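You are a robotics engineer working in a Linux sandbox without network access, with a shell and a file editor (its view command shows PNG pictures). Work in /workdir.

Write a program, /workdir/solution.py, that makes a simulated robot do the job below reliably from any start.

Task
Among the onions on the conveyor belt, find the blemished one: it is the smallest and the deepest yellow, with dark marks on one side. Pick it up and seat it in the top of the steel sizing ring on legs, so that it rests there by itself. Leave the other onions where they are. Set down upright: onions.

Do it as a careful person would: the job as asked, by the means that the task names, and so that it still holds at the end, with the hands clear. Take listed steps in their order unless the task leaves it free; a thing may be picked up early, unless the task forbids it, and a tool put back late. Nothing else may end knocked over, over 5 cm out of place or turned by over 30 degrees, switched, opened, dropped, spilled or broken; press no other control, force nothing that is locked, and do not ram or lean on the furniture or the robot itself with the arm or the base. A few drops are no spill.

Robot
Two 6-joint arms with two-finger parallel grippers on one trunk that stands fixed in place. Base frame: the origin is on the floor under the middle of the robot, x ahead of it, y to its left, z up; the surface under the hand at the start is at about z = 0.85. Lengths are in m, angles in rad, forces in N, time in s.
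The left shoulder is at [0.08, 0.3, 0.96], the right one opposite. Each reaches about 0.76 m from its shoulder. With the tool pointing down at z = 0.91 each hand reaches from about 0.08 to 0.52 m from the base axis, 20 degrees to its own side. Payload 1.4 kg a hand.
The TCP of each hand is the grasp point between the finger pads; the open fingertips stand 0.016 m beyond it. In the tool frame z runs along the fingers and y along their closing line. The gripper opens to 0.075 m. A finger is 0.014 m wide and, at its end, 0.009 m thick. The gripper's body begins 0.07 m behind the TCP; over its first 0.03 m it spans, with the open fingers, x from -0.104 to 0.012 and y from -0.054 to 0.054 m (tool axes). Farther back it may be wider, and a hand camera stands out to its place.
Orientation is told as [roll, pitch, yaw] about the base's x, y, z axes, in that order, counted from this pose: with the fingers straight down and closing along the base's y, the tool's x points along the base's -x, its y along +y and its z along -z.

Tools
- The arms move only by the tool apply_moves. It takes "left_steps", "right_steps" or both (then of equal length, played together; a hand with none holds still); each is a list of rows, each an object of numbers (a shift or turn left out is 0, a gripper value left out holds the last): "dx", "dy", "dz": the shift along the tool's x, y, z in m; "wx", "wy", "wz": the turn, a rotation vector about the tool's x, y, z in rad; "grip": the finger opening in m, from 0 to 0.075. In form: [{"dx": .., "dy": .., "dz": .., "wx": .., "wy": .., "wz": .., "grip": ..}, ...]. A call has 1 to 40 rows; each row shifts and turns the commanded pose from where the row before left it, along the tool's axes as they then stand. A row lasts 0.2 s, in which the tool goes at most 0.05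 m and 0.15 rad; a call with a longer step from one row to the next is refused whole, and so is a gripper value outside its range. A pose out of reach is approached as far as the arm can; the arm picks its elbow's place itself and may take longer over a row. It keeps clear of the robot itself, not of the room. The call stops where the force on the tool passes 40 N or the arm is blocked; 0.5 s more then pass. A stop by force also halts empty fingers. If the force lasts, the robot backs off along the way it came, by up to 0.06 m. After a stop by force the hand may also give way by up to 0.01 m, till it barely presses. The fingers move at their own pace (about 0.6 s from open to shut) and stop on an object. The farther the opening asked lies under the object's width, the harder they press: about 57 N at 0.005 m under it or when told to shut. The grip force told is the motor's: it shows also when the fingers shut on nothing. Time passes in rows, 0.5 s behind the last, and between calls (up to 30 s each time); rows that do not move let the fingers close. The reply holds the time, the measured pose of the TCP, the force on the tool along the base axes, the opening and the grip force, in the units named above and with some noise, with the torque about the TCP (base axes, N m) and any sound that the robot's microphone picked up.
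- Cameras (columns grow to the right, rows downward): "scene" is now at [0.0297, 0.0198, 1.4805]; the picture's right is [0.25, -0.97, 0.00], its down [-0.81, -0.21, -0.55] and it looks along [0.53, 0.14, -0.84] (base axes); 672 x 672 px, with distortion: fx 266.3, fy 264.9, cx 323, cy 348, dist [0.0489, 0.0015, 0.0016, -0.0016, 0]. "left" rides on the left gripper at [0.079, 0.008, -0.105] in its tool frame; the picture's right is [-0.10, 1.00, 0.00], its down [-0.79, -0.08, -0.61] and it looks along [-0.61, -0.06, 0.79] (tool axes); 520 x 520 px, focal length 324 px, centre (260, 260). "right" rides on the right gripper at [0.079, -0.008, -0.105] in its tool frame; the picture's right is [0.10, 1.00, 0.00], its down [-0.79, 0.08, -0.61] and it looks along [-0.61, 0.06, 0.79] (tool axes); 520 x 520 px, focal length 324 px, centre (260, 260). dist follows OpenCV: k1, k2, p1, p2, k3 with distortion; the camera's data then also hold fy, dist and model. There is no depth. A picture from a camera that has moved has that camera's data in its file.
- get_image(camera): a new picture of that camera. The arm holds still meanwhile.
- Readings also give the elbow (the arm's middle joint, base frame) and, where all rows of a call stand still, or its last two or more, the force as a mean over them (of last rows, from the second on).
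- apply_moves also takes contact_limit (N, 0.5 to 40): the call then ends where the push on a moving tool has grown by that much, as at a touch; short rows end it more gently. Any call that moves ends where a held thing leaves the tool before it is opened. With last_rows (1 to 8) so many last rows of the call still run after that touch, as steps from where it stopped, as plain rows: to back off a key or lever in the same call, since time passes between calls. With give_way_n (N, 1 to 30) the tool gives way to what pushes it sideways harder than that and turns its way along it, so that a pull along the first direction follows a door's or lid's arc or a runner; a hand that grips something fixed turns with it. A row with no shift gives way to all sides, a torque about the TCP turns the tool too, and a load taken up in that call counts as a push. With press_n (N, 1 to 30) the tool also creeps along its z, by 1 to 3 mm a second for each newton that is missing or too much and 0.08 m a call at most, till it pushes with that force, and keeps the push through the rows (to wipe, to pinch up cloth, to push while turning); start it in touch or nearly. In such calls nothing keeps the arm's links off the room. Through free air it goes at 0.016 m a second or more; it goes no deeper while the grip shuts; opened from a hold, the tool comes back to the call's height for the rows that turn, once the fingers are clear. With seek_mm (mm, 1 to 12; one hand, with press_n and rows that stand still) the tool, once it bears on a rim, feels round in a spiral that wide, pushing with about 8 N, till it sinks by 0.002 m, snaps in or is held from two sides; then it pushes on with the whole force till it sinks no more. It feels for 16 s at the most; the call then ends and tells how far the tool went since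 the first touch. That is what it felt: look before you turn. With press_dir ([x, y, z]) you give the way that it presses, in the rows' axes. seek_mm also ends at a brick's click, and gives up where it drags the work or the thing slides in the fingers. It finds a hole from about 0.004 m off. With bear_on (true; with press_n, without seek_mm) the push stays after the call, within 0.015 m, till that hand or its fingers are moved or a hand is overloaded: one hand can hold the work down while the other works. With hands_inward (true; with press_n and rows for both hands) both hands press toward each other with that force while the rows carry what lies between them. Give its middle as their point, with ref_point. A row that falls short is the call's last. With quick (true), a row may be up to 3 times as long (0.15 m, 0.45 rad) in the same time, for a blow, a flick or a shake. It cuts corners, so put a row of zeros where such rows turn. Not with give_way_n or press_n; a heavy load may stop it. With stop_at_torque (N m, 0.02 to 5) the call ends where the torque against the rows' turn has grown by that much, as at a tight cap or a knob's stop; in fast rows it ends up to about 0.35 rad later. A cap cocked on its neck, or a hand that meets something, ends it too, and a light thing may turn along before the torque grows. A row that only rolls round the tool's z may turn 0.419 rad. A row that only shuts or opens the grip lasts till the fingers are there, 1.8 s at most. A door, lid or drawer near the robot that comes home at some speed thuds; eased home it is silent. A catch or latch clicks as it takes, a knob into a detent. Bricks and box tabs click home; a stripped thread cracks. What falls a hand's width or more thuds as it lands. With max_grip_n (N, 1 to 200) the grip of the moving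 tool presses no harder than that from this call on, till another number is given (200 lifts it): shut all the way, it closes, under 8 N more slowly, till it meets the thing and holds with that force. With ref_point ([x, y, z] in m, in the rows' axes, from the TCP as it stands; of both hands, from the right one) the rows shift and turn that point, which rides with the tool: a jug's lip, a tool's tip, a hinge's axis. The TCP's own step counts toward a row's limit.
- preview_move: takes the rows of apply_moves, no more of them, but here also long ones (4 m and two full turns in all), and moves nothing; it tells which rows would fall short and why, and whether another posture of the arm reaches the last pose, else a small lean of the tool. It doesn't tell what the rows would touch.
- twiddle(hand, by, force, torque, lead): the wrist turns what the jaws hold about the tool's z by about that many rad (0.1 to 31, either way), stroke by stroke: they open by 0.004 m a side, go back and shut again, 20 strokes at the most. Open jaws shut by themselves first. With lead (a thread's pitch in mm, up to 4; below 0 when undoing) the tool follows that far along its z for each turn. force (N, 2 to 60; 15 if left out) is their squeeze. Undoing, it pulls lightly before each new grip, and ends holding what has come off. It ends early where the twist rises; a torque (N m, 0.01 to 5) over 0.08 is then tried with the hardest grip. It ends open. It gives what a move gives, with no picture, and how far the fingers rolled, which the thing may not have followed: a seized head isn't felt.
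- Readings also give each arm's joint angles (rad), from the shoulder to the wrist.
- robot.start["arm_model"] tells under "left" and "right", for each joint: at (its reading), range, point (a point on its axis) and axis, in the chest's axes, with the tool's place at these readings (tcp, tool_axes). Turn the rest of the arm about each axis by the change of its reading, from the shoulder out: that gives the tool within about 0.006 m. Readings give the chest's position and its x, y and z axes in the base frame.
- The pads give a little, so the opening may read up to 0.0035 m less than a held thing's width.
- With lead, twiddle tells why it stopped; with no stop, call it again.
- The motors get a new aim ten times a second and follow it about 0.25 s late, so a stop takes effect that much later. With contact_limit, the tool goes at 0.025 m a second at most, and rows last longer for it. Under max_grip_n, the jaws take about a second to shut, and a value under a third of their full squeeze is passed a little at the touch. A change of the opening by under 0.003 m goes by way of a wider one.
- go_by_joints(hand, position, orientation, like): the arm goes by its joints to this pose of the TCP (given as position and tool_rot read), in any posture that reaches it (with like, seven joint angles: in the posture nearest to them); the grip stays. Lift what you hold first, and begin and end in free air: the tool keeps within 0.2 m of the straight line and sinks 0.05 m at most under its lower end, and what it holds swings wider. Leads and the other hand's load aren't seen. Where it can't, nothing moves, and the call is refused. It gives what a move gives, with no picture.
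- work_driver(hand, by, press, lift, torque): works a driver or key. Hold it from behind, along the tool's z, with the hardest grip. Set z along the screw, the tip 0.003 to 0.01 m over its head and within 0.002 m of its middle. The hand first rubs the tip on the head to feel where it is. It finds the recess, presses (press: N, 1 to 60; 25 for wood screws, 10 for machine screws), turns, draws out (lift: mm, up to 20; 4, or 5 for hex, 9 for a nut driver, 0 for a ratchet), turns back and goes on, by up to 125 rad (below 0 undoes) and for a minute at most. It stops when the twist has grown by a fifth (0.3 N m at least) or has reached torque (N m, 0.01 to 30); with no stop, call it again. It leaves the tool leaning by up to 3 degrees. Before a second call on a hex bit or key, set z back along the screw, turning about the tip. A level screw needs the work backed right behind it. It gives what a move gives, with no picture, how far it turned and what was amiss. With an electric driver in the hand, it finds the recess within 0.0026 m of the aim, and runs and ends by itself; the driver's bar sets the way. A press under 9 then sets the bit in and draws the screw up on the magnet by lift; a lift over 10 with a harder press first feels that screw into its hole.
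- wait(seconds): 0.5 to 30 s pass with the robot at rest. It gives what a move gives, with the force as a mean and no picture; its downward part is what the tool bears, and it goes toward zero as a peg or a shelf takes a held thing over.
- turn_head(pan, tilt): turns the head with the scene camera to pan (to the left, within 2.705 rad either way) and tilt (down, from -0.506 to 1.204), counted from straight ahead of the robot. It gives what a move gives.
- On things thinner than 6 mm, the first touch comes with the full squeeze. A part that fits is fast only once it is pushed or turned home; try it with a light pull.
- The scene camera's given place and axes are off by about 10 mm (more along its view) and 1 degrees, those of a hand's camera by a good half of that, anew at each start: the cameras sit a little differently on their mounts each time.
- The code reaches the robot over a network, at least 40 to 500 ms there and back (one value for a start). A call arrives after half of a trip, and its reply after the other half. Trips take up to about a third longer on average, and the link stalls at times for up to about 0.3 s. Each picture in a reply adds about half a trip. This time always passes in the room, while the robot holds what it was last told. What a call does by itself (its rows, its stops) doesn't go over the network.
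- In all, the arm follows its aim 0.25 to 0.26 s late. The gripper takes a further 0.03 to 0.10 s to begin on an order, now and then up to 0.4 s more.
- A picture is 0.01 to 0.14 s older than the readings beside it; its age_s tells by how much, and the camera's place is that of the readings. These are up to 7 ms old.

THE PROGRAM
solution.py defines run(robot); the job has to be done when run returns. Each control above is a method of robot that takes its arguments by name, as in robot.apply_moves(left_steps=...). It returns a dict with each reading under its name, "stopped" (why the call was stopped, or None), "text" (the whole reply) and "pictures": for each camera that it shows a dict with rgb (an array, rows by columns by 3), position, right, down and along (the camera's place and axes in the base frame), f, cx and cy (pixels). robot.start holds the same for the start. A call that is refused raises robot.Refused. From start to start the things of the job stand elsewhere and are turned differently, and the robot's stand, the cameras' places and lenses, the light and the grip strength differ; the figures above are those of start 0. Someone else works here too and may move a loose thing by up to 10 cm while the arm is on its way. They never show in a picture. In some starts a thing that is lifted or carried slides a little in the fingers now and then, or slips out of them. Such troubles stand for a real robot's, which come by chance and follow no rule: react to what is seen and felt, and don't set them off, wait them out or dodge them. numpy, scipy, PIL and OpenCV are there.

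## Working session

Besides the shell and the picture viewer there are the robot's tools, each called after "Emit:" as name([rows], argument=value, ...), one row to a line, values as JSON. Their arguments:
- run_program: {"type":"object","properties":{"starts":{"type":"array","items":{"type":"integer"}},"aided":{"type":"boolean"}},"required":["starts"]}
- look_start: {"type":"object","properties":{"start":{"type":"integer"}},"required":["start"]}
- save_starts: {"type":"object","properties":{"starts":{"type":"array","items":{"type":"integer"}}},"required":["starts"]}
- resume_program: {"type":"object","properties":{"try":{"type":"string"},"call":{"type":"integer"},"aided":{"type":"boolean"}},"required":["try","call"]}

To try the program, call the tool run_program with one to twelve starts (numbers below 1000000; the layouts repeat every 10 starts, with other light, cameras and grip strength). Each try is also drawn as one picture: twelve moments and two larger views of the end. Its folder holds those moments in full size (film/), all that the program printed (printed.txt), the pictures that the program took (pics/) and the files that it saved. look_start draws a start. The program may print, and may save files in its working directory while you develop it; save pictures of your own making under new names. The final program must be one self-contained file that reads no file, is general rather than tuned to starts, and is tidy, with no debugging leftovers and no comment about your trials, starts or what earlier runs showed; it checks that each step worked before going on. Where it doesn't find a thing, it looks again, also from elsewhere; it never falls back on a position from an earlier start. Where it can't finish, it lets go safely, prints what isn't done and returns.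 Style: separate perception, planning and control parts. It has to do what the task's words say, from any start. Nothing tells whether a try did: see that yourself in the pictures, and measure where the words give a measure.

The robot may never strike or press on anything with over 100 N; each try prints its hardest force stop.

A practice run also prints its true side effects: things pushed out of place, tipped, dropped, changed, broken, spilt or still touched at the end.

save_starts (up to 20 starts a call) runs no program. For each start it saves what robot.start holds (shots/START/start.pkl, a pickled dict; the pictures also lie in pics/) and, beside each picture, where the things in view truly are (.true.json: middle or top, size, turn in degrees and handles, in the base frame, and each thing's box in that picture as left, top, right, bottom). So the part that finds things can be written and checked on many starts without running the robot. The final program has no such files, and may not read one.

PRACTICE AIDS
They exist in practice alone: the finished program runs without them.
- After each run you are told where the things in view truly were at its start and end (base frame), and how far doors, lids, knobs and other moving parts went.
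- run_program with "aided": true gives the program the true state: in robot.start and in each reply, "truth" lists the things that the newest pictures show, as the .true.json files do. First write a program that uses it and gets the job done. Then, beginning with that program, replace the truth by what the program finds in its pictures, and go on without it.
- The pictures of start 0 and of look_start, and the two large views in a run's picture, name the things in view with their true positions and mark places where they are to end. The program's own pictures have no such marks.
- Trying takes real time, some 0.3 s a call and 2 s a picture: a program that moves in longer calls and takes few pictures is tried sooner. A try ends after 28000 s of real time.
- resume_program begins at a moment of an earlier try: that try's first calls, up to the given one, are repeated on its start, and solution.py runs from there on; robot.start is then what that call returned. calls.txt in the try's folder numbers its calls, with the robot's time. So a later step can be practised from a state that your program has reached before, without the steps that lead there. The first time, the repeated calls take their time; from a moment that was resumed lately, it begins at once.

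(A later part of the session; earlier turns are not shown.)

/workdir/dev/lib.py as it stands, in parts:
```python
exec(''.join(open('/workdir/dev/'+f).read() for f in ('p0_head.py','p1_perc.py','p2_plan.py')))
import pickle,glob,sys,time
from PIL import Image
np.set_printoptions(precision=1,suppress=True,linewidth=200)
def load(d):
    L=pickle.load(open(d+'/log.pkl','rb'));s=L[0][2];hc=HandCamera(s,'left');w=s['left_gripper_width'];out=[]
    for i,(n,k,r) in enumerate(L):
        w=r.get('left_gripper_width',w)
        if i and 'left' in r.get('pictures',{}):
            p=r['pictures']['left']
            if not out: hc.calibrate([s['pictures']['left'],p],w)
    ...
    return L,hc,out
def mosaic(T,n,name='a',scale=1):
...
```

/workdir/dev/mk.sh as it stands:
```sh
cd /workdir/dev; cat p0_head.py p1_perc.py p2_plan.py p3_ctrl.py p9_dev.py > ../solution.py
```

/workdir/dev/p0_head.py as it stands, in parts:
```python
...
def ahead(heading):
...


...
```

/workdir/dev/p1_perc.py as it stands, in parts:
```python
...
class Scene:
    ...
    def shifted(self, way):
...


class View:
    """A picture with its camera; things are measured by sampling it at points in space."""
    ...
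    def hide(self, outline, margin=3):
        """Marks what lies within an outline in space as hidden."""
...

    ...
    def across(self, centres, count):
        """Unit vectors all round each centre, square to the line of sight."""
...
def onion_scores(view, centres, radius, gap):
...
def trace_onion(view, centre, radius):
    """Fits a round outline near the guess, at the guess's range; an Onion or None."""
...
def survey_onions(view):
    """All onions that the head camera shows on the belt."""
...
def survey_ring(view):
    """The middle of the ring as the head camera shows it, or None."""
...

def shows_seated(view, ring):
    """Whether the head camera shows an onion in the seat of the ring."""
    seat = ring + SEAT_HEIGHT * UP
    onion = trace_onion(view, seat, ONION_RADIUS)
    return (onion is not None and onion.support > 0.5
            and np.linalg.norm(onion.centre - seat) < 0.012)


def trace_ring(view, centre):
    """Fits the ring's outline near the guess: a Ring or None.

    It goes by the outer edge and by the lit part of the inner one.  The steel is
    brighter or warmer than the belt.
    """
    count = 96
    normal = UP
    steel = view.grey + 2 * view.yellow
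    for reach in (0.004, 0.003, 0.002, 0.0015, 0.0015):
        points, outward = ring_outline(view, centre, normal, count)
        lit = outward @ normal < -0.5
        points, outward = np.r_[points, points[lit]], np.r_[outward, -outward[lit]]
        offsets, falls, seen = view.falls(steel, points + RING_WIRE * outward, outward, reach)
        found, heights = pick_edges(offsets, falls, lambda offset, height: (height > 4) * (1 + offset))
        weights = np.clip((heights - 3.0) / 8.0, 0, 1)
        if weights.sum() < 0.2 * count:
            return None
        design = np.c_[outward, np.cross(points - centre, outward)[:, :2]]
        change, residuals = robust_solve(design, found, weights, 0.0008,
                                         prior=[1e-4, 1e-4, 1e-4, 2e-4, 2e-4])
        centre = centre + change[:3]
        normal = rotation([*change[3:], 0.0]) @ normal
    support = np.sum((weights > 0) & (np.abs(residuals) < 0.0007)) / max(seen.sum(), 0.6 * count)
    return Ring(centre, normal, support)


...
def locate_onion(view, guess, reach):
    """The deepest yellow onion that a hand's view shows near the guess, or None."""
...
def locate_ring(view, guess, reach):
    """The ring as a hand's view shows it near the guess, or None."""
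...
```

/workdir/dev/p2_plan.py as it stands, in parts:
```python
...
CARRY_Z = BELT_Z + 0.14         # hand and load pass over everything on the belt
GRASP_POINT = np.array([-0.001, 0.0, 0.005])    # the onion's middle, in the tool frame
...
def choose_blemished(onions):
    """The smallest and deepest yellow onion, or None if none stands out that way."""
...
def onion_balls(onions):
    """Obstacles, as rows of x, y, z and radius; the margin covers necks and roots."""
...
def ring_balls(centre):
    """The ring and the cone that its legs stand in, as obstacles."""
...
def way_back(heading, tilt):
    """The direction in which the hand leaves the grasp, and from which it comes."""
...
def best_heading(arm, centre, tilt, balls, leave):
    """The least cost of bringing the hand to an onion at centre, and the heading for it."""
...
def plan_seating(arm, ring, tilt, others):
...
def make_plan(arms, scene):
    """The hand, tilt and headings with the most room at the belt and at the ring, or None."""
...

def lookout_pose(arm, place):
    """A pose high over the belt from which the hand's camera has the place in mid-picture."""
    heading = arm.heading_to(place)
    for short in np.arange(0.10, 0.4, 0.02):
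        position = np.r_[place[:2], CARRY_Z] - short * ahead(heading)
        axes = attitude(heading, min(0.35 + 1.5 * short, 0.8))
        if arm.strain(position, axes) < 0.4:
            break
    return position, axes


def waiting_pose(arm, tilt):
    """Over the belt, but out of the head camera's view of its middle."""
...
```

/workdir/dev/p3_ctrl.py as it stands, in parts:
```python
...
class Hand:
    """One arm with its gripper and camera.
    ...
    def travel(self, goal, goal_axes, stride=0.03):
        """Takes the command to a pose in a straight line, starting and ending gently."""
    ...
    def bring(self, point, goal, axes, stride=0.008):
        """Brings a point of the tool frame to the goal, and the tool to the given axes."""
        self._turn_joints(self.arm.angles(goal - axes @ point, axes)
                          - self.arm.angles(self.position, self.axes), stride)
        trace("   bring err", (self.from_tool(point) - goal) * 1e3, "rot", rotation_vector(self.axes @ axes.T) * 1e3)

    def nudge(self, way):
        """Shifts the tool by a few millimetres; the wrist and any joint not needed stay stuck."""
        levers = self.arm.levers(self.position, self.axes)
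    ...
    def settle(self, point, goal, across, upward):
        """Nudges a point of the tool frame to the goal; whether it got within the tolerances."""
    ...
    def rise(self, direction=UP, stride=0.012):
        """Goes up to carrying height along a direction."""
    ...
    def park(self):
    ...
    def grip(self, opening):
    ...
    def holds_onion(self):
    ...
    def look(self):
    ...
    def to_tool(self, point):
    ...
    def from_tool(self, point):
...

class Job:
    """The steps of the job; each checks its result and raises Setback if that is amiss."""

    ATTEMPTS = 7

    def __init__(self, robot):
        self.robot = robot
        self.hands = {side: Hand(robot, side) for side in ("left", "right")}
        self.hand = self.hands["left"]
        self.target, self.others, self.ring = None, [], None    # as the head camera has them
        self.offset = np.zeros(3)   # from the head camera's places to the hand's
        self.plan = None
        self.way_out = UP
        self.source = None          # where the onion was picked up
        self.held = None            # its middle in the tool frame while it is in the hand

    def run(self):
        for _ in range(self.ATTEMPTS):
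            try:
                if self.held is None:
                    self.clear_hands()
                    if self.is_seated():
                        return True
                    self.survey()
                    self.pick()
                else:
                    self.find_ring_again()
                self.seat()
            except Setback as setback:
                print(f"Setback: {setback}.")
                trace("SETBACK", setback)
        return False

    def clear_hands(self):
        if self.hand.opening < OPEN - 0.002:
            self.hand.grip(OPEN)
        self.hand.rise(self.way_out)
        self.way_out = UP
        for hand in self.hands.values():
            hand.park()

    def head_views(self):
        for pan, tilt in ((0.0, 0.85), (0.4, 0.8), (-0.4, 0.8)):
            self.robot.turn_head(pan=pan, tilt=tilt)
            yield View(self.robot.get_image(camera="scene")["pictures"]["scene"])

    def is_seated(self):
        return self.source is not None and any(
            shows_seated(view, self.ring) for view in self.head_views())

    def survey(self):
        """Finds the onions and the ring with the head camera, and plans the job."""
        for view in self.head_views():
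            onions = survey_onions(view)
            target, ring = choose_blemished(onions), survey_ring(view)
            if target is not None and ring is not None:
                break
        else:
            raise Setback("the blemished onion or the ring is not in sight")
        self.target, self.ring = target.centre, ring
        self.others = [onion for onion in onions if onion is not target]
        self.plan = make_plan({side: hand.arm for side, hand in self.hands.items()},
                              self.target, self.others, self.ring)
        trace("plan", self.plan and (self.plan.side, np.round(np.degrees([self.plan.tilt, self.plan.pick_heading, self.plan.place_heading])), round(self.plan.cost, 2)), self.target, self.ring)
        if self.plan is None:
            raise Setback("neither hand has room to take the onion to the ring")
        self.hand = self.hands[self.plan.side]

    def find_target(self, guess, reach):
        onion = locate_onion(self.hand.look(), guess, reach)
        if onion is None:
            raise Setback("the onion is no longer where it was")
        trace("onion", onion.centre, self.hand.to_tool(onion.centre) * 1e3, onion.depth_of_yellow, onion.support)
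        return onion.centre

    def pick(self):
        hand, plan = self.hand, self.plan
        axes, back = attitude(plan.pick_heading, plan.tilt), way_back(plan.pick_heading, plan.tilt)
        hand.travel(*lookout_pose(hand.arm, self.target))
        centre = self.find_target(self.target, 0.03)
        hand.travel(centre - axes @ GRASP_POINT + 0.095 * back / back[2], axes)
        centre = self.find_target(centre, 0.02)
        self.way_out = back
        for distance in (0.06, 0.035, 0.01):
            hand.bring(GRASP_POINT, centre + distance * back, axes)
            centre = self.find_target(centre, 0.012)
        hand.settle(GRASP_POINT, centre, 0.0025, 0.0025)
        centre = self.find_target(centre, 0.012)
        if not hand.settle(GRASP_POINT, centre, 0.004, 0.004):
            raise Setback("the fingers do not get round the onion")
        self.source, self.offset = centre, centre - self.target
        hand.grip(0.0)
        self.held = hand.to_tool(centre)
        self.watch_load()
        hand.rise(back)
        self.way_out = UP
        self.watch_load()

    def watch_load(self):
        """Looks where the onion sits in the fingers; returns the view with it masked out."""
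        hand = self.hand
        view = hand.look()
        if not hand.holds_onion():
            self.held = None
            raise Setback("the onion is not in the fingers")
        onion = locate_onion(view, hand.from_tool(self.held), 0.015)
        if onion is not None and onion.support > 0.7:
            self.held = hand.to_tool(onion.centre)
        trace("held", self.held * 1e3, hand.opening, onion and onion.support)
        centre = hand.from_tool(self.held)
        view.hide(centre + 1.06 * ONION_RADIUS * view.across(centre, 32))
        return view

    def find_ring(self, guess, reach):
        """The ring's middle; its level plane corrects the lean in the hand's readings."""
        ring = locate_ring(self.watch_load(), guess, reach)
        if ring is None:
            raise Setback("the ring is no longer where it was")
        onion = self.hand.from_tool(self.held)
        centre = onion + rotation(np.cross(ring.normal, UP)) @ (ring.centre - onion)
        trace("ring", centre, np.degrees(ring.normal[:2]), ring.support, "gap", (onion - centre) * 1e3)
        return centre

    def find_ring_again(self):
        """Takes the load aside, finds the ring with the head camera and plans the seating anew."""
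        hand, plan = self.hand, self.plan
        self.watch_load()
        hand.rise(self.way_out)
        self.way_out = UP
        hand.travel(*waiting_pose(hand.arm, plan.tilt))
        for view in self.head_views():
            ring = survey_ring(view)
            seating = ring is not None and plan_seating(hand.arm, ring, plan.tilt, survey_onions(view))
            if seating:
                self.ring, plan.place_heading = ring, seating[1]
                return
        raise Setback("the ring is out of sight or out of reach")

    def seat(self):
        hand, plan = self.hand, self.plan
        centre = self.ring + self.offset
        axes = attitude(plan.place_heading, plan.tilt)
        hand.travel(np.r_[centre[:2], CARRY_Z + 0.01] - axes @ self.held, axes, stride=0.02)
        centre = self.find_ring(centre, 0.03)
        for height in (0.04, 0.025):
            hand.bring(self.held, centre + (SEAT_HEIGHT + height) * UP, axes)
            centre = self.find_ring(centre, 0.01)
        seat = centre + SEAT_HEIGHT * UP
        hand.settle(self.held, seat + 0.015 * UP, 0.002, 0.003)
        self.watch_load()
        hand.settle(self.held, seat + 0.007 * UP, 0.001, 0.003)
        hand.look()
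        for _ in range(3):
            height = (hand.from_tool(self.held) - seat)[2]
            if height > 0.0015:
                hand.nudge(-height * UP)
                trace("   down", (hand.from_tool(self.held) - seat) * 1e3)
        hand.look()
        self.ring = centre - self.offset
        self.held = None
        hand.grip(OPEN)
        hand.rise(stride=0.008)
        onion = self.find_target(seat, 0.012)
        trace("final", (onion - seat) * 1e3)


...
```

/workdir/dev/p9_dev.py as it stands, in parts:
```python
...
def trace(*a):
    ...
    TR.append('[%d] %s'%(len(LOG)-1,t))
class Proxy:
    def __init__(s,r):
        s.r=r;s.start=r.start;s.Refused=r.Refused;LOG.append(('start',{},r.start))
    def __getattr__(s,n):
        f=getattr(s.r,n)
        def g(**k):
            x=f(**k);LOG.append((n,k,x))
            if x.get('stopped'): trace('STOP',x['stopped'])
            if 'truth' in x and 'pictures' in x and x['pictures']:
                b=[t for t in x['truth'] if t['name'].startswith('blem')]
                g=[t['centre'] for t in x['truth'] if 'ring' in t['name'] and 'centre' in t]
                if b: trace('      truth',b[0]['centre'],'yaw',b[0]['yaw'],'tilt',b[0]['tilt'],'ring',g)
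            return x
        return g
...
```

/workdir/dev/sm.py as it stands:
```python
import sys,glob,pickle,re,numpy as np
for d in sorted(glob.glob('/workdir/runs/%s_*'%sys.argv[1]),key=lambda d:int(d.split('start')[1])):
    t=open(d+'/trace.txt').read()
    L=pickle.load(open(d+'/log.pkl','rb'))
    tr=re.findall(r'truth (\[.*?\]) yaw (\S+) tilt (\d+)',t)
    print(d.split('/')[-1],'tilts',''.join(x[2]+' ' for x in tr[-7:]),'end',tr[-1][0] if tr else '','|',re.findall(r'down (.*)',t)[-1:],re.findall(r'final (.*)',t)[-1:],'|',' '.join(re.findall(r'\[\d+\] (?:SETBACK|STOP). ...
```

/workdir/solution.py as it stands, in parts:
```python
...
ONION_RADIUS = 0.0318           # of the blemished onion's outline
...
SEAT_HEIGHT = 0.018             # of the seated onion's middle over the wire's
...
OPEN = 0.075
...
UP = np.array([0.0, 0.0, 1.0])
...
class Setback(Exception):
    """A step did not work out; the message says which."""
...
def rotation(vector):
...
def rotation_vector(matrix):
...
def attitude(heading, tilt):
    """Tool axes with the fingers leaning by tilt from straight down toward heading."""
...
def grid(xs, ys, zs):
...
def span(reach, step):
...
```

```bash
cd /workdir/dev; python3 - <<'E'
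s=open('p1_perc.py').read()
old=s[s.index('def shows_seated'):s.index('def trace_ring')]
new='''def shows_seated(view, ring):
    """Whether the head camera shows an onion in place of the empty ring that stood near there."""
    places = ring + grid(span(0.024, 0.003), span(0.024, 0.003), [SEAT_HEIGHT])
    guess = places[onion_scores(view, places, ONION_RADIUS, 0.007).argmax()]
    onion = trace_onion(view, guess, ONION_RADIUS)
    return onion is not None and onion.support > 0.5 and survey_ring(view) is None


def newcomers(view, scene):
    """Onions that a hand's view shows near the target, where the scene has none."""
    known = np.array([scene.target, *(onion.centre for onion in scene.others)])
    return [onion for onion in survey_onions(view) if onion.support > 0.6
            and 0.06 < np.linalg.norm(onion.centre - scene.target) < 0.2
            and np.linalg.norm(known - onion.centre, axis=1).min() > 0.03]


'''
s=s.replace(old,new)
open('p1_perc.py','w').write(s)

s=open('p2_plan.py').read()
new='''def plan_set_down(arm, near, tilt, others, ring):
    """A free spot on the belt close to near, and the heading for it; or None."""
    balls = onion_balls(others) if ring is None else np.r_[onion_balls(others), ring_balls(ring)]
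    shifts = grid(span(0.04, 0.04), span(0.12, 0.04), [0.0])
    for spot in near + shifts[np.linalg.norm(shifts, axis=1).argsort()]:
        room = np.linalg.norm(balls[:, :3] - spot, axis=1) - balls[:, 3]
        if room.min(initial=1.0) > ONION_RADIUS + 0.01:
            heading = best_heading(arm, spot, tilt, balls, way_back)[1]
            if heading is not None:
                return spot, heading
    return None


def lookout_pose('''
s=s.replace('def lookout_pose(',new)
open('p2_plan.py','w').write(s)

s=open('p3_ctrl.py').read()
s=s.replace('''        trace("   bring err", (self.from_tool(point) - goal) * 1e3, "rot", rotation_vector(self.axes @ axes.T) * 1e3)
''','''        trace("   bring err", (self.from_tool(point) - goal) * 1e3, "rot", rotation_vector(self.axes @ axes.T) * 1e3)
        if np.linalg.norm(self.from_tool(point) - goal) > 0.03:
            raise Setback("the hand did not get where it was sent")
''')
s=s[:s.index('class Job')]+'''class Job:
    """The steps of the job; each checks its result and raises Setback if that is amiss."""

    ATTEMPTS = 8

    def __init__(self, robot):
        self.robot = robot
        self.hands = {side: Hand(robot, side) for side in ("left", "right")}
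        self.arms = {side: hand.arm for side, hand in self.hands.items()}
        self.hand = self.hands["left"]
        self.scene = None           # as the head camera has it
        self.offset = np.zeros(3)   # from the head camera's places to the hand's
        self.plan = None
        self.way_out = UP           # how the hand can leave the place where it is
        self.source = None          # where the onion was picked up
        self.held = None            # its middle in the tool frame while it is in the hand
        self.released_at = None     # the ring's place once the onion was let go there

    def run(self):
        """Whether the job got done."""
        for _ in range(self.ATTEMPTS):
            try:
                if self.held is None:
                    self.clear_hands()
                    if self.is_seated():
                        return True
                    self.survey()
                    self.pick()
                else:
                    self.find_ring_again()
                self.seat()
            except Setback as setback:
                print(f"Setback: {setback}.")
                trace("SETBACK", setback)
        return self.wind_up()

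    def wind_up(self):
        """Ends with empty hands, clear of the belt; whether the onion is seated by then."""
        for _ in range(3):
            try:
                if self.held is not None:
                    self.put_back(self.scene.others, self.scene.ring)
                self.clear_hands()
                return self.is_seated()
            except Setback as setback:
                print(f"Setback: {setback}.")
        return False

    def withdraw(self):
        self.hand.rise(self.way_out)
        self.way_out = UP

    def clear_hands(self):
        if self.hand.opening < OPEN - 0.002:
            self.hand.grip(OPEN)
        self.withdraw()
        for hand in self.hands.values():
            hand.park()

    def head_views(self):
        for pan, tilt in ((0.0, 0.85), (0.4, 0.8), (-0.4, 0.8)):
            self.robot.turn_head(pan=pan, tilt=tilt)
            yield View(self.robot.get_image(camera="scene")["pictures"]["scene"])

    def is_seated(self):
        return self.released_at is not None and any(
            shows_seated(view, self.released_at) for view in self.head_views())

    def survey(self):
        """Finds the onions and the ring with the head camera, and chooses the hand."""
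        for view in self.head_views():
            onions = survey_onions(view)
            target, ring = choose_blemished(onions), survey_ring(view)
            if target is not None and ring is not None:
                break
        else:
            raise Setback("the blemished onion or the ring is not in sight")
        self.scene = Scene(target.centre, [onion for onion in onions if onion is not target], ring)
        self.released_at = None
        plan = make_plan(self.arms, self.scene.shifted(self.offset))
        trace("plan", show(plan), self.scene.target, ring)
        self.hand = self.hands[plan.side if plan else "left" if target.centre[1] > 0 else "right"]

    def find_target(self, view, guess, reach):
        onion = locate_onion(view, guess, reach)
        if onion is None:
            raise Setback("the onion is no longer where it was")
        trace("onion", onion.centre, self.hand.to_tool(onion.centre) * 1e3, onion.depth_of_yellow, onion.support)
        return onion.centre

    def reconnoitre(self):
        """Looks at the onion with the hand's camera and plans the job; returns its middle."""
        hand = self.hand
        hand.travel(*lookout_pose(hand.arm, self.scene.target))
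        view = hand.look()
        centre = self.find_target(view, self.scene.target, 0.03)
        view.position = view.position - (centre - self.scene.target)
        self.scene.others += newcomers(view, self.scene)
        self.offset = (centre - self.scene.target) * [1, 1, 0]
        self.plan = make_plan({hand.side: hand.arm}, self.scene.shifted(self.offset))
        trace("plan", show(self.plan), len(self.scene.others))
        if self.plan is None:
            raise Setback("the hand has no room to take the onion to the ring")
        return centre

    def pick(self):
        centre = self.reconnoitre()
        hand, plan = self.hand, self.plan
        axes, back = attitude(plan.pick_heading, plan.tilt), way_back(plan.pick_heading, plan.tilt)
        hand.travel(centre - axes @ GRASP_POINT + 0.095 * back / back[2], axes)
        centre = self.find_target(hand.look(), centre, 0.02)
        self.way_out = back
        for distance in (0.06, 0.035, 0.01):
            hand.bring(GRASP_POINT, centre + distance * back, axes)
            centre = self.find_target(hand.look(), centre, 0.012)
        hand.settle(GRASP_POINT, centre, 0.0025, 0.0025)
        centre = self.find_target(hand.look(), centre, 0.012)
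        if not hand.settle(GRASP_POINT, centre, 0.004, 0.004):
            raise Setback("the fingers do not get round the onion")
        self.source, self.offset = centre, (centre - self.scene.target) * [1, 1, 0]
        hand.grip(0.0)
        self.held = hand.to_tool(centre)
        self.watch_load()
        self.withdraw()
        self.watch_load()

    def watch_load(self):
        """Looks where the onion sits in the fingers; returns the view with it masked out."""
        hand = self.hand
        view = hand.look()
        if not hand.holds_onion():
            self.held = None
            raise Setback("the onion is not in the fingers")
        onion = locate_onion(view, hand.from_tool(self.held), 0.015)
        if onion is not None and onion.support > 0.7:
            self.held = hand.to_tool(onion.centre)
        trace("held", self.held * 1e3, hand.opening, onion and onion.support)
        centre = hand.from_tool(self.held)
        view.hide(centre + 1.06 * ONION_RADIUS * view.across(centre, 32))
        return view

    def find_ring(self, guess, reach):
        """The ring's middle; its level plane corrects the lean in the hand's readings."""
        ring = locate_ring(self.watch_load(), guess, reach)
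        if ring is None:
            raise Setback("the ring is no longer where it was")
        onion = self.hand.from_tool(self.held)
        centre = onion + rotation(np.cross(ring.normal, UP)) @ (ring.centre - onion)
        trace("ring", centre, np.degrees(ring.normal[:2]), ring.support, "gap", (onion - centre) * 1e3)
        return centre

    def aim_at_ring(self, ring):
        """Plans the seating anew; whether the hand can do it as it holds the onion."""
        others = self.scene.shifted(self.offset).others
        heading = plan_seating(self.hand.arm, ring, self.plan.tilt, others)[1]
        if heading is not None:
            self.plan.place_heading = heading
        return heading is not None

    def find_ring_again(self):
        """Takes the load aside and looks for the ring with the head camera."""
        self.watch_load()
        self.withdraw()
        self.hand.travel(*waiting_pose(self.hand.arm, self.plan.tilt))
        for view in self.head_views():
            ring = survey_ring(view)
            if ring is not None:
                break
        else:
            raise Setback("the ring is not in sight")
        self.scene.ring = ring
        if not self.aim_at_ring(ring + self.offset):
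            self.put_back(self.scene.others, ring)
            raise Setback("the ring is out of reach with this grasp")

    def seat(self):
        hand, plan = self.hand, self.plan
        centre = self.scene.ring + self.offset
        axes = attitude(plan.place_heading, plan.tilt)
        hand.travel(np.r_[centre[:2], CARRY_Z + 0.01] - axes @ self.held, axes, stride=0.02)
        centre = self.find_ring(centre, 0.03)
        for height in (0.04, 0.025):
            hand.bring(self.held, centre + (SEAT_HEIGHT + height) * UP, axes)
            centre = self.find_ring(centre, 0.01)
        seat = centre + SEAT_HEIGHT * UP
        self.land(seat)
        self.held, self.released_at = None, self.scene.ring
        hand.grip(OPEN)
        hand.rise(stride=0.008)
        onion = self.find_target(hand.look(), seat, 0.012)
        trace("final", (onion - seat) * 1e3)

    def land(self, seat):
        """Lowers the onion on to the near side of the wire, and eases it outward till it sinks in.

        An onion that is let go beside the seat rolls into it, and so ends up leaning.
        """
        hand, outward = self.hand, ahead(self.plan.place_heading)
        frame = np.array([outward, np.cross(UP, outward), UP])
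        hand.settle(self.held, seat - 0.0045 * outward + 0.017 * UP, 0.002, 0.003)
        self.watch_load()
        hand.settle(self.held, seat - 0.0045 * outward + 0.011 * UP, 0.0012, 0.003)
        hand.look()
        trace("   start", frame @ (hand.from_tool(self.held) - seat) * 1e3)
        hand.nudge((seat - hand.from_tool(self.held) - 0.002) * UP)
        for _ in range(6):
            trace("   down", frame @ (hand.from_tool(self.held) - seat) * 1e3)
            hand.look()
            out, _, height = frame @ (hand.from_tool(self.held) - seat)
            if height < 0.0012 or out > 0.003:
                break
            hand.nudge(min(0.5 * height, 0.0015) * outward - 0.001 * UP)

    def put_back(self, others, ring):
        """Sets the onion down on the belt, where it came from if that place is free."""
        hand, tilt = self.hand, self.plan.tilt
        scene = self.scene.shifted(self.offset)
        spot, heading = (plan_set_down(hand.arm, self.source, tilt, scene.others, scene.ring)
                         or (self.source, self.plan.pick_heading))
        axes, back = attitude(heading, tilt), way_back(heading, tilt)
        self.watch_load()
        self.withdraw()
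        hand.travel(spot - axes @ self.held + 0.1 * back / back[2], axes, stride=0.02)
        self.way_out = back
        hand.bring(self.held, spot + 0.015 * back, axes)
        hand.settle(self.held, spot, 0.004, 0.002)
        self.held = None
        hand.grip(OPEN)


def run(robot):
    if Job(robot).run():
        print("Done: the blemished onion rests in the ring.")
    else:
        print("Not done: the blemished onion is not seated in the ring.")


'''
open('p3_ctrl.py','w').write(s)
s=open('p9_dev.py').read()
s=s.replace("class Proxy:","def show(p): return p and (p.side, np.round(np.degrees([p.tilt, p.pick_heading, p.place_heading])).tolist(), round(float(p.cost), 2))\nclass Proxy:")
s=s.replace("if b: trace('      truth',b[0]['centre'],'yaw',b[0]['yaw'],'tilt',b[0]['tilt'],'ring',g)","if b: trace('      truth',b[0]['centre'],'yaw',b[0]['yaw'],'tilt',b[0]['tilt'],'ring',g,[t.get('tilt') for t in x['truth'] if 'ring' in t['name'] and 'centre' in t])")
open('p9_dev.py','w').write(s)
E
sh mk.sh; python3 -c "import ast;ast.parse(open('/workdir/solution.py').read())"; python3 -m pyflakes ../solution.py 2>&1 | head
```

```text
python3.13: No module named pyflakes
```

Emit:
run_program(starts=[10,14,18,19,12,21], aided=true)

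```text
start 10: the program ran to its end; ended at 70 s after 53 calls; force stops 0; side effects: none; picture: runs/011_start10/film.png
truly, at the start (base frame, m): blemished onion middle [0.706, 0.265, 0.882], turned 176.0 degrees; small sizing ring top [0.51, 0.0, 0.915], turned 0.0 degrees; onion middle [0.574, -0.34, 0.883], turned 0.0 degrees; onion middle [0.628, 0.17, 0.885], turned 0.0 degrees; small sizing ring middle [0.511, -0.014, 0.886], turned 0.0 degrees; onion middle [0.716, -0.354, 0.886], turned 0.0 degrees; onion middle [0.708, -0.433, 0.881], turned 0.0 degrees; onion middle [0.759, 0.123, 0.881], turned 0.0 degrees; onion middle [0.715, 0.024, 0.887], turned 0.0 degrees
truly, at the end (base frame, m): blemished onion middle [0.509, -0.001, 0.939], turned 174.0 degrees; small sizing ring top [0.51, 0.0, 0.915], turned 0.0 degrees; onion middle [0.574, -0.34, 0.883], turned 0.0 degrees; onion middle [0.628, 0.17, 0.885], turned 0.0 degrees; onion middle [0.708, -0.433, 0.881], turned 0.0 degrees
Done: the blemished onion rests in the ring.

start 14: the program ran to its end; ended at 69 s after 48 calls; force stops 0; side effects: none; picture: runs/011_start14/film.png
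truly, at the start (base frame, m): blemished onion middle [0.583, 0.166, 0.882], turned 73.0 degrees; small sizing ring top [0.56, 0.05, 0.915], turned 0.0 degrees; onion middle [0.624, -0.29, 0.883], turned 0.0 degrees; onion middle [0.678, 0.22, 0.885], turned 0.0 degrees; small sizing ring middle [0.561, 0.036, 0.886], turned 0.0 degrees; onion middle [0.766, -0.304, 0.886], turned 0.0 degrees; onion middle [0.758, -0.383, 0.881], turned 0.0 degrees; onion middle [0.809, 0.173, 0.881], turned 0.0 degrees; onion middle [0.765, 0.074, 0.887], turned 0.0 degrees
truly, at the end (base frame, m): blemished onion middle [0.558, 0.05, 0.94], turned 105.0 degrees; small sizing ring top [0.56, 0.05, 0.915], turned 0.0 degrees; onion middle [0.624, -0.29, 0.883], turned 0.0 degrees
Done: the blemished onion rests in the ring.

start 18: the program ran to its end; ended at 62 s after 43 calls; force stops 0; side effects: none; picture: runs/011_start18/film.png
truly, at the start (base frame, m): blemished onion middle [0.531, 0.12, 0.882], turned 78.0 degrees; small sizing ring top [0.51, 0.0, 0.915], turned 0.0 degrees; onion middle [0.574, -0.34, 0.883], turned 0.0 degrees; onion middle [0.628, 0.17, 0.885], turned 0.0 degrees; small sizing ring middle [0.511, -0.014, 0.886], turned 0.0 degrees; onion middle [0.716, -0.354, 0.886], turned 0.0 degrees; onion middle [0.759, 0.123, 0.881], turned 0.0 degrees; onion middle [0.715, 0.024, 0.887], turned 0.0 degrees
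truly, at the end (base frame, m): blemished onion middle [0.508, 0.0, 0.939], turned 100.0 degrees; small sizing ring top [0.51, 0.0, 0.915], turned 0.0 degrees; onion middle [0.574, -0.34, 0.883], turned 0.0 degrees; onion middle [0.708, -0.433, 0.881], turned 0.0 degrees; onion middle [0.628, 0.17, 0.885], turned 0.0 degrees
Done: the blemished onion rests in the ring.

start 19: the program ran to its end; ended at 90 s after 50 calls; force stops 0; side effects: none; picture: runs/011_start19/film.png
truly, at the start (base frame, m): blemished onion middle [0.75, 0.263, 0.882], turned -151.0 degrees; small sizing ring top [0.51, 0.05, 0.915], turned 0.0 degrees; onion middle [0.574, -0.29, 0.883], turned 0.0 degrees; onion middle [0.628, 0.22, 0.885], turned 0.0 degrees; small sizing ring middle [0.511, 0.036, 0.886], turned 0.0 degrees; onion middle [0.716, -0.304, 0.886], turned 0.0 degrees; onion middle [0.708, -0.383, 0.881], turned 0.0 degrees; onion middle [0.759, 0.173, 0.881], turned 0.0 degrees; onion middle [0.715, 0.074, 0.887], turned 0.0 degrees
truly, at the end (base frame, m): blemished onion middle [0.51, 0.048, 0.939], turned -171.0 degrees; small sizing ring top [0.51, 0.05, 0.915], turned 0.0 degrees; onion middle [0.574, -0.29, 0.883], turned 0.0 degrees; onion middle [0.628, 0.22, 0.885], turned 0.0 degrees; small sizing ring middle [0.511, 0.036, 0.886], turned 0.0 degrees
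Done: the blemished onion rests in the ring.

start 12: the program ran to its end; ended at 71 s after 48 calls; force stops 0; side effects: none; picture: runs/011_start12/film.png
truly, at the start (base frame, m): blemished onion middle [0.617, -0.008, 0.882], turned -100.0 degrees; small sizing ring top [0.51, -0.05, 0.915], turned 0.0 degrees; small sizing ring middle [0.511, -0.064, 0.886], turned 0.0 degrees; onion middle [0.628, 0.12, 0.885], turned 0.0 degrees; onion middle [0.708, -0.483, 0.881], turned 0.0 degrees; onion middle [0.715, -0.026, 0.887], turned 0.0 degrees; onion middle [0.759, 0.073, 0.881], turned 0.0 degrees
truly, at the end (base frame, m): blemished onion middle [0.512, -0.05, 0.939], turned -69.0 degrees; small sizing ring top [0.51, -0.05, 0.915], turned 0.0 degrees; onion middle [0.574, -0.39, 0.883], turned 0.0 degrees; small sizing ring middle [0.511, -0.064, 0.886], turned 0.0 degrees
Done: the blemished onion rests in the ring.

start 21: the program ran to its end; ended at 67 s after 51 calls; force stops 0; side effects: none; picture: runs/011_start21/film.png
truly, at the start (base frame, m): blemished onion middle [0.6, 0.136, 0.882], turned -7.0 degrees; small sizing ring top [0.51, 0.05, 0.915], turned 0.0 degrees; onion middle [0.574, -0.29, 0.883], turned 0.0 degrees; onion middle [0.628, 0.22, 0.885], turned 0.0 degrees; small sizing ring middle [0.511, 0.036, 0.886], turned 0.0 degrees; onion middle [0.716, -0.304, 0.886], turned 0.0 degrees; onion middle [0.708, -0.383, 0.881], turned 0.0 degrees; onion middle [0.759, 0.173, 0.881], turned 0.0 degrees; onion middle [0.715, 0.074, 0.887], turned 0.0 degrees
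truly, at the end (base frame, m): blemished onion middle [0.511, 0.051, 0.939], turned -25.0 degrees; small sizing ring top [0.51, 0.05, 0.915], turned 0.0 degrees; onion middle [0.574, -0.29, 0.883], turned 0.0 degrees; onion middle [0.628, 0.22, 0.885], turned 0.0 degrees; small sizing ring middle [0.511, 0.036, 0.886], turned 0.0 degrees
Done: the blemished onion rests in the ring.
```

```bash
cd /workdir/dev; python3 sm.py 011; for s in 10 14 18 19 12 21; do echo "== $s"; grep plan ../runs/011_start$s/trace.txt; sed -n '/start \[/,$p' ../runs/011_start$s/trace.txt | grep -v 'bring\|onion' ; done
```

```text
011_start10 tilts 3 3 3 3 3 8 8  end [0.509, -0.001, 0.939] | ['[5.2 0.2 3. ]'] ['[ 0.5 -4.1  1. ]'] |  | Done: the blemished onion rest
011_start12 tilts 3 3 4 4 4 12 12  end [0.512, -0.05, 0.939] | ['[ 0.9 -0.1  1.6]'] ['[2.3 2.1 1.3]'] |  | Done: the blemished onion rest
011_start14 tilts 1 1 1 1 1 2 2  end [0.558, 0.05, 0.94] | ['[-2.6 -0.1  0.9]'] ['[-4.5  2.2  3.3]'] |  | Done: the blemished onion rest
011_start18 tilts 1 1 1 1 1 2 2  end [0.508, 0.0, 0.939] | ['[-2.2  0.6 -0.5]'] ['[-2.8  2.3  1.5]'] |  | Done: the blemished onion rest
011_start19 tilts 2 3 3 3 3 3 3  end [0.51, 0.048, 0.939] | ['[ 1.1 -0.7 -0.1]'] ['[ 3.3 -2.2  1.3]'] |  | Done: the blemished onion rest
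011_start21 tilts 2 2 2 2 2 4 4  end [0.511, 0.051, 0.939] | ['[1.1 0.2 1.1]'] ['[-1.9 -2.5 -0.3]'] |  | Done: the blemished onion rest
== 10
[6] plan ('left', [54.0, -28.0, -34.0], 0.24) [0.6903 0.2712 0.8823] [0.497  0.0065 0.921 ]
[8] plan ('left', [54.0, -28.0, -33.0], 0.29) 6
[35]    start [-4.5 -0.1 11.8]
[36]    down [-3.3  0.3  2.9]
[37]       truth [0.507, 0.0, 0.944] yaw 173.000 tilt 3 ring [[0.511, -0.014, 0.886]] [0]
[38]    down [-0.9  0.   2.2]
[39]       truth [0.509, -0.001, 0.943] yaw 173.000 tilt 3 ring [[0.511, -0.014, 0.886]] [0]
[40]    down [1.2 0.  2.2]
[41]       truth [0.51, -0.002, 0.943] yaw 173.000 tilt 3 ring [[0.511, -0.014, 0.886]] [0]
[42]    down [1.9 0.4 2.3]
[43]       truth [0.511, -0.003, 0.943] yaw 173.000 tilt 3 ring [[0.511, -0.014, 0.886]] [0]
[44]    down [2.6 0.4 2.3]
[45]       truth [0.512, -0.003, 0.943] yaw 173.000 tilt 3 ring [[0.511, -0.014, 0.887]] [0]
[46]    down [5.2 0.2 3. ]
[47]       truth [0.514, -0.005, 0.944] yaw 173.000 tilt 3 ring [[0.512, -0.015, 0.887]] [2]
[50]       truth [0.509, -0.001, 0.939] yaw 174.000 tilt 8 ring [[0.51, -0.014, 0.886]] [0]
[50] final [ 0.5 -4.1  1. ]
[53]       truth [0.509, -0.001, 0.939] yaw 174.000 tilt 8 ring [] []
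== 14
[6] plan ('left', [48.0, -60.0, -27.0], 0.19) [0.5755 0.1587 0.8823] [0.5535 0.044  0.921 ]
[8] plan ('left', [48.0, -60.0, -27.0], 0.2) 7
[34]    start [-3.6  0.1  9.8]
[35]    down [-3.5  0.1  2. ]
[36]       truth [0.557, 0.05, 0.941] yaw 105.000 tilt 1 ring [[0.561, 0.036, 0.886]] [0]
[37]    down [-3.3 -0.2  1.5]
[38]       truth [0.557, 0.05, 0.94] yaw 105.000 tilt 1 ring [[0.561, 0.036, 0.886]] [0]
[39]    down [-3.  -0.3  1. ]
[40]       truth [0.558, 0.05, 0.94] yaw 105.000 tilt 1 ring [[0.561, 0.036, 0.886]] [0]
[41]    down [-2.6 -0.1  0.9]
[42]       truth [0.558, 0.05, 0.94] yaw 105.000 tilt 1 ring [[0.561, 0.036, 0.886]] [0]
[45]       truth [0.558, 0.05, 0.94] yaw 105.000 tilt 2 ring [[0.561, 0.036, 0.886]] [0]
[45] final [-4.5  2.2  3.3]
[48]       truth [0.558, 0.05, 0.94] yaw 105.000 tilt 2 ring [] []
== 18
[6] plan ('left', [44.0, -54.0, -33.0], 0.12) [0.5282 0.135  0.8828] [0.51   0.0135 0.921 ]
[8] plan ('left', [44.0, -56.0, -34.0], 0.11) 6
[33]    start [-4.9 -0.2 11.4]
[34]    down [-4.3 -0.   2.3]
[35]       truth [0.507, 0.001, 0.942] yaw 100.000 tilt 1 ring [[0.511, -0.014, 0.886]] [0]
[36]    down [-2.2  0.6 -0.5]
[37]       truth [0.509, 0.0, 0.939] yaw 100.000 tilt 1 ring [[0.511, -0.014, 0.887]] [0]
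[40]       truth [0.508, 0.0, 0.939] yaw 100.000 tilt 2 ring [[0.511, -0.014, 0.886]] [0]
[40] final [-2.8  2.3  1.5]
[43]       truth [0.508, 0.0, 0.939] yaw 100.000 tilt 2 ring [] []
== 19
[6] plan ('left', [60.0, -39.0, -31.0], 0.89) [0.7242 0.2522 0.8828] [0.492  0.0405 0.921 ]
[8] plan ('left', [60.0, -8.0, -29.0], 1.29) 7
[36]    start [-3.6 -0.7 11.9]
[37]    down [-1.8 -0.7  3.7]
[38]       truth [0.507, 0.05, 0.944] yaw -171.000 tilt 3 ring [[0.511, 0.036, 0.886]] [0]
[39]    down [-0.2 -0.5  2. ]
[40]       truth [0.508, 0.049, 0.942] yaw -171.000 tilt 3 ring [[0.511, 0.036, 0.886]] [0]
[41]    down [ 0.1 -0.6  1.6]
[42]       truth [0.509, 0.049, 0.942] yaw -171.000 tilt 3 ring [[0.511, 0.036, 0.886]] [0]
[43]    down [ 1.1 -0.7 -0.1]
[44]       truth [0.51, 0.049, 0.94] yaw -171.000 tilt 3 ring [[0.511, 0.036, 0.886]] [0]
[47]       truth [0.51, 0.048, 0.939] yaw -171.000 tilt 3 ring [[0.511, 0.036, 0.886]] [0]
[47] final [ 3.3 -2.2  1.3]
[50]       truth [0.51, 0.048, 0.939] yaw -171.000 tilt 3 ring [[0.511, 0.036, 0.886]] [0]
== 12
[6] plan ('left', [56.0, -63.0, -37.0], 0.65) [0.6159 0.0013 0.8827] [ 0.5095 -0.0405  0.921 ]
[8] plan ('left', [56.0, -64.0, -38.0], 0.65) 6
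[34]    start [-4.3 -0.5  9.6]
[35]    down [-4.1 -0.2  4.9]
[36]       truth [0.504, -0.047, 0.946] yaw -69.000 tilt 3 ring [[0.511, -0.064, 0.886]] [0]
[37]    down [-1.5 -0.2  3.8]
[38]       truth [0.506, -0.049, 0.944] yaw -69.000 tilt 4 ring [[0.511, -0.064, 0.886]] [0]
[39]    down [ 0.7 -0.4  2.2]
[40]       truth [0.508, -0.05, 0.943] yaw -69.000 tilt 4 ring [[0.511, -0.064, 0.887]] [0]
[41]    down [ 0.9 -0.1  1.6]
[42]       truth [0.508, -0.05, 0.942] yaw -69.000 tilt 4 ring [[0.511, -0.064, 0.887]] [0]
[45]       truth [0.512, -0.05, 0.939] yaw -69.000 tilt 12 ring [[0.511, -0.064, 0.886]] [0]
[45] final [2.3 2.1 1.3]
[48]       truth [0.512, -0.05, 0.939] yaw -69.000 tilt 12 ring [[0.511, -0.064, 0.886]] [0]
== 21
[6] plan ('left', [42.0, -11.0, -28.0], 0.44) [0.6104 0.1436 0.8838] [0.5215 0.055  0.921 ]
[8] plan ('left', [42.0, -12.0, -29.0], 0.43) 7
[33]    start [-5.  -0.7 13.7]
[34]    down [-3.1 -1.2  1.9]
[35]       truth [0.508, 0.05, 0.942] yaw -24.000 tilt 2 ring [[0.51, 0.036, 0.887]] [1]
[36]    down [-1.1 -0.3  1.6]
[37]       truth [0.509, 0.049, 0.942] yaw -24.000 tilt 2 ring [[0.511, 0.036, 0.886]] [0]
[38]    down [ 0.1 -0.4  1.9]
[39]       truth [0.51, 0.048, 0.942] yaw -24.000 tilt 2 ring [[0.511, 0.036, 0.887]] [1]
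[40]    down [ 0.2 -0.8  1.7]
[41]       truth [0.511, 0.048, 0.942] yaw -24.000 tilt 2 ring [[0.511, 0.036, 0.887]] [1]
[42]    down [ 0.2 -0.8  1.7]
[43]       truth [0.511, 0.048, 0.942] yaw -24.000 tilt 2 ring [[0.511, 0.036, 0.887]] [1]
[44]    down [1.1 0.2 1.1]
[45]       truth [0.512, 0.049, 0.941] yaw -24.000 tilt 2 ring [[0.511, 0.035, 0.887]] [1]
[48]       truth [0.511, 0.051, 0.939] yaw -25.000 tilt 4 ring [[0.511, 0.036, 0.886]] [0]
[48] final [-1.9 -2.5 -0.3]
[51]       truth [0.511, 0.051, 0.939] yaw -25.000 tilt 4 ring [[0.511, 0.036, 0.886]] [0]
```

```bash
cd /workdir/dev; for s in 10 14 18 19 12 21; do echo "== $s"; grep 'held\|\] ring' ../runs/011_start$s/trace.txt | cut -c1-110; done; cat > t_y.py <<'E'
from lib import *
T=[]
for s,idx in ((10,(-8,-6,-3)),(12,(-6,-3,-2)),(21,(-7,-5,-2))):
    L,hc,out=load('/workdir/runs/011_start%d'%s)
    T+= [np.array(out[i][1]['rgb'])[110:330,150:390] for i in idx]
mosaic(T,3,scale=2)
E
python3 t_y.py
```

```text
== 10
[23] held [-5.2 -0.   3.5] 0.060 0.953
[25] held [-5.1 -0.   3.5] 0.060 0.945
[27] held [-4.8  0.4  2.6] 0.060 0.927
[27] ring [ 0.5073 -0.0032  0.9272] [-0.3  1.3] 0.829 gap [ 0.2  3.1 64.1]
[29] held [-6.7  0.1  2.5] 0.060 0.953
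[29] ring [ 0.5068 -0.0037  0.9279] [-0.4  1.6] 0.817 gap [ 1.4  1.  53.2]
[31] held [-6.7  0.1  2.5] 0.060 0.952
[31] ring [ 0.5074 -0.0031  0.9279] [-0.4  1.8] 0.733 gap [ 0.1 -1.9 45.9]
[33] held [-6.4 -0.   2.4] 0.060 0.971
== 14
[21] held [0.3 0.4 5.1] 0.064 0.718
[23] held [0.5 0.3 5. ] 0.064 0.901
[25] held [0.2 0.9 6.3] 0.064 0.833
[25] ring [0.5617 0.052  0.9196] [ 0.4 -1.6] 0.863 gap [-2.2  4.4 73. ]
[27] held [0.2 0.6 6.3] 0.064 0.821
[27] ring [0.5619 0.0519 0.9197] [ 0.6 -1.8] 0.848 gap [ 0.8 -1.1 61.9]
[29] held [0.  0.8 6.7] 0.064 0.824
[29] ring [0.5624 0.0529 0.9193] [ 0.8 -1.6] 0.777 gap [ 0.2 -0.9 39.6]
[31] held [0.3 0.5 5.3] 0.064 0.830
== 18
[20] held [-1.4 -0.1  5.7] 0.064 0.722
[22] held [-2.2  0.1  6.4] 0.064 0.885
[24] held [-1.6  0.3  5.3] 0.064 0.977
[24] ring [ 0.5102 -0.0001  0.9234] [ 0. -0.] 0.935 gap [-3.   2.2 73.7]
[26] held [-1.2  0.2  5.2] 0.064 0.959
[26] ring [ 0.5103 -0.0002  0.924 ] [ 0.2 -0. ] 0.868 gap [-2.2  1.6 51.8]
[28] held [-1.3  0.2  5.1] 0.064 0.960
[28] ring [0.5108 0.0005 0.9236] [0.2 0. ] 0.838 gap [-1.  -0.3 44.4]
[30] held [-1.7  0.   5.7] 0.064 0.947
== 19
[21] held [ 0.6 -0.3  3.8] 0.061 0.939
[23] held [ 1.  -0.3  3.6] 0.061 0.944
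[25] held [ 1.1 -0.   3.9] 0.061 0.871
[25] ring [0.5093 0.0484 0.9286] [-2.1 -0.4] 0.781 gap [ 7.5  4.9 57.2]
[27] held [1.4 0.2 3.6] 0.061 0.872
[27] ring [0.5091 0.0482 0.9285] [-2.3 -0.2] 0.800 gap [-2.6  1.3 55. ]
[29] held [1.4 0.2 3.6] 0.061 0.856
[29] ring [0.5097 0.049  0.9279] [-2.2 -0. ] 0.773 gap [-0.6 -0.7 47.6]
[32] held [1.1 0.1 3.9] 0.061 0.905
== 12
[20] held [1.9 0.2 6. ] 0.063 0.972
[22] held [1.8 0.6 6.1] 0.063 0.945
[24] held [3.6 0.8 4.4] 0.063 0.989
[24] ring [ 0.5091 -0.0522  0.9271] [-0.9  0.4] 0.817 gap [-5.1  6.4 53.2]
[26] held [3.6 0.6 5.4] 0.063 0.885
[26] ring [ 0.5089 -0.0523  0.9274] [-0.9  0.4] 0.763 gap [ 1.1  1.1 58.1]
[28] held [4.  0.8 5.5] 0.062 0.944
[28] ring [ 0.509  -0.0526  0.9263] [-0.9  0.4] 0.765 gap [ 0.  -1.5 50.4]
[30] held [ 2.4 -0.6  8.9] 0.062 0.846
== 21
[20] held [1.6 0.4 5. ] 0.062 0.813
[22] held [1.5 0.1 5.2] 0.062 0.984
[24] held [1.7 0.4 4.6] 0.062 0.923
[24] ring [0.5053 0.045  0.927 ] [0.3 4.5] 0.906 gap [-0.3  3.8 58.1]
[26] held [1.5 0.4 5. ] 0.062 0.982
[26] ring [0.5055 0.0451 0.9271] [0.5 4.5] 0.869 gap [ 0.6  0.8 55.1]
[28] held [1.4 0.3 5.4] 0.062 0.969
[28] ring [0.5055 0.0462 0.9272] [0.7 4.8] 0.876 gap [ 0.4 -0.4 43.5]
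[31] held [1.6 0.5 4.9] 0.062 0.925
```

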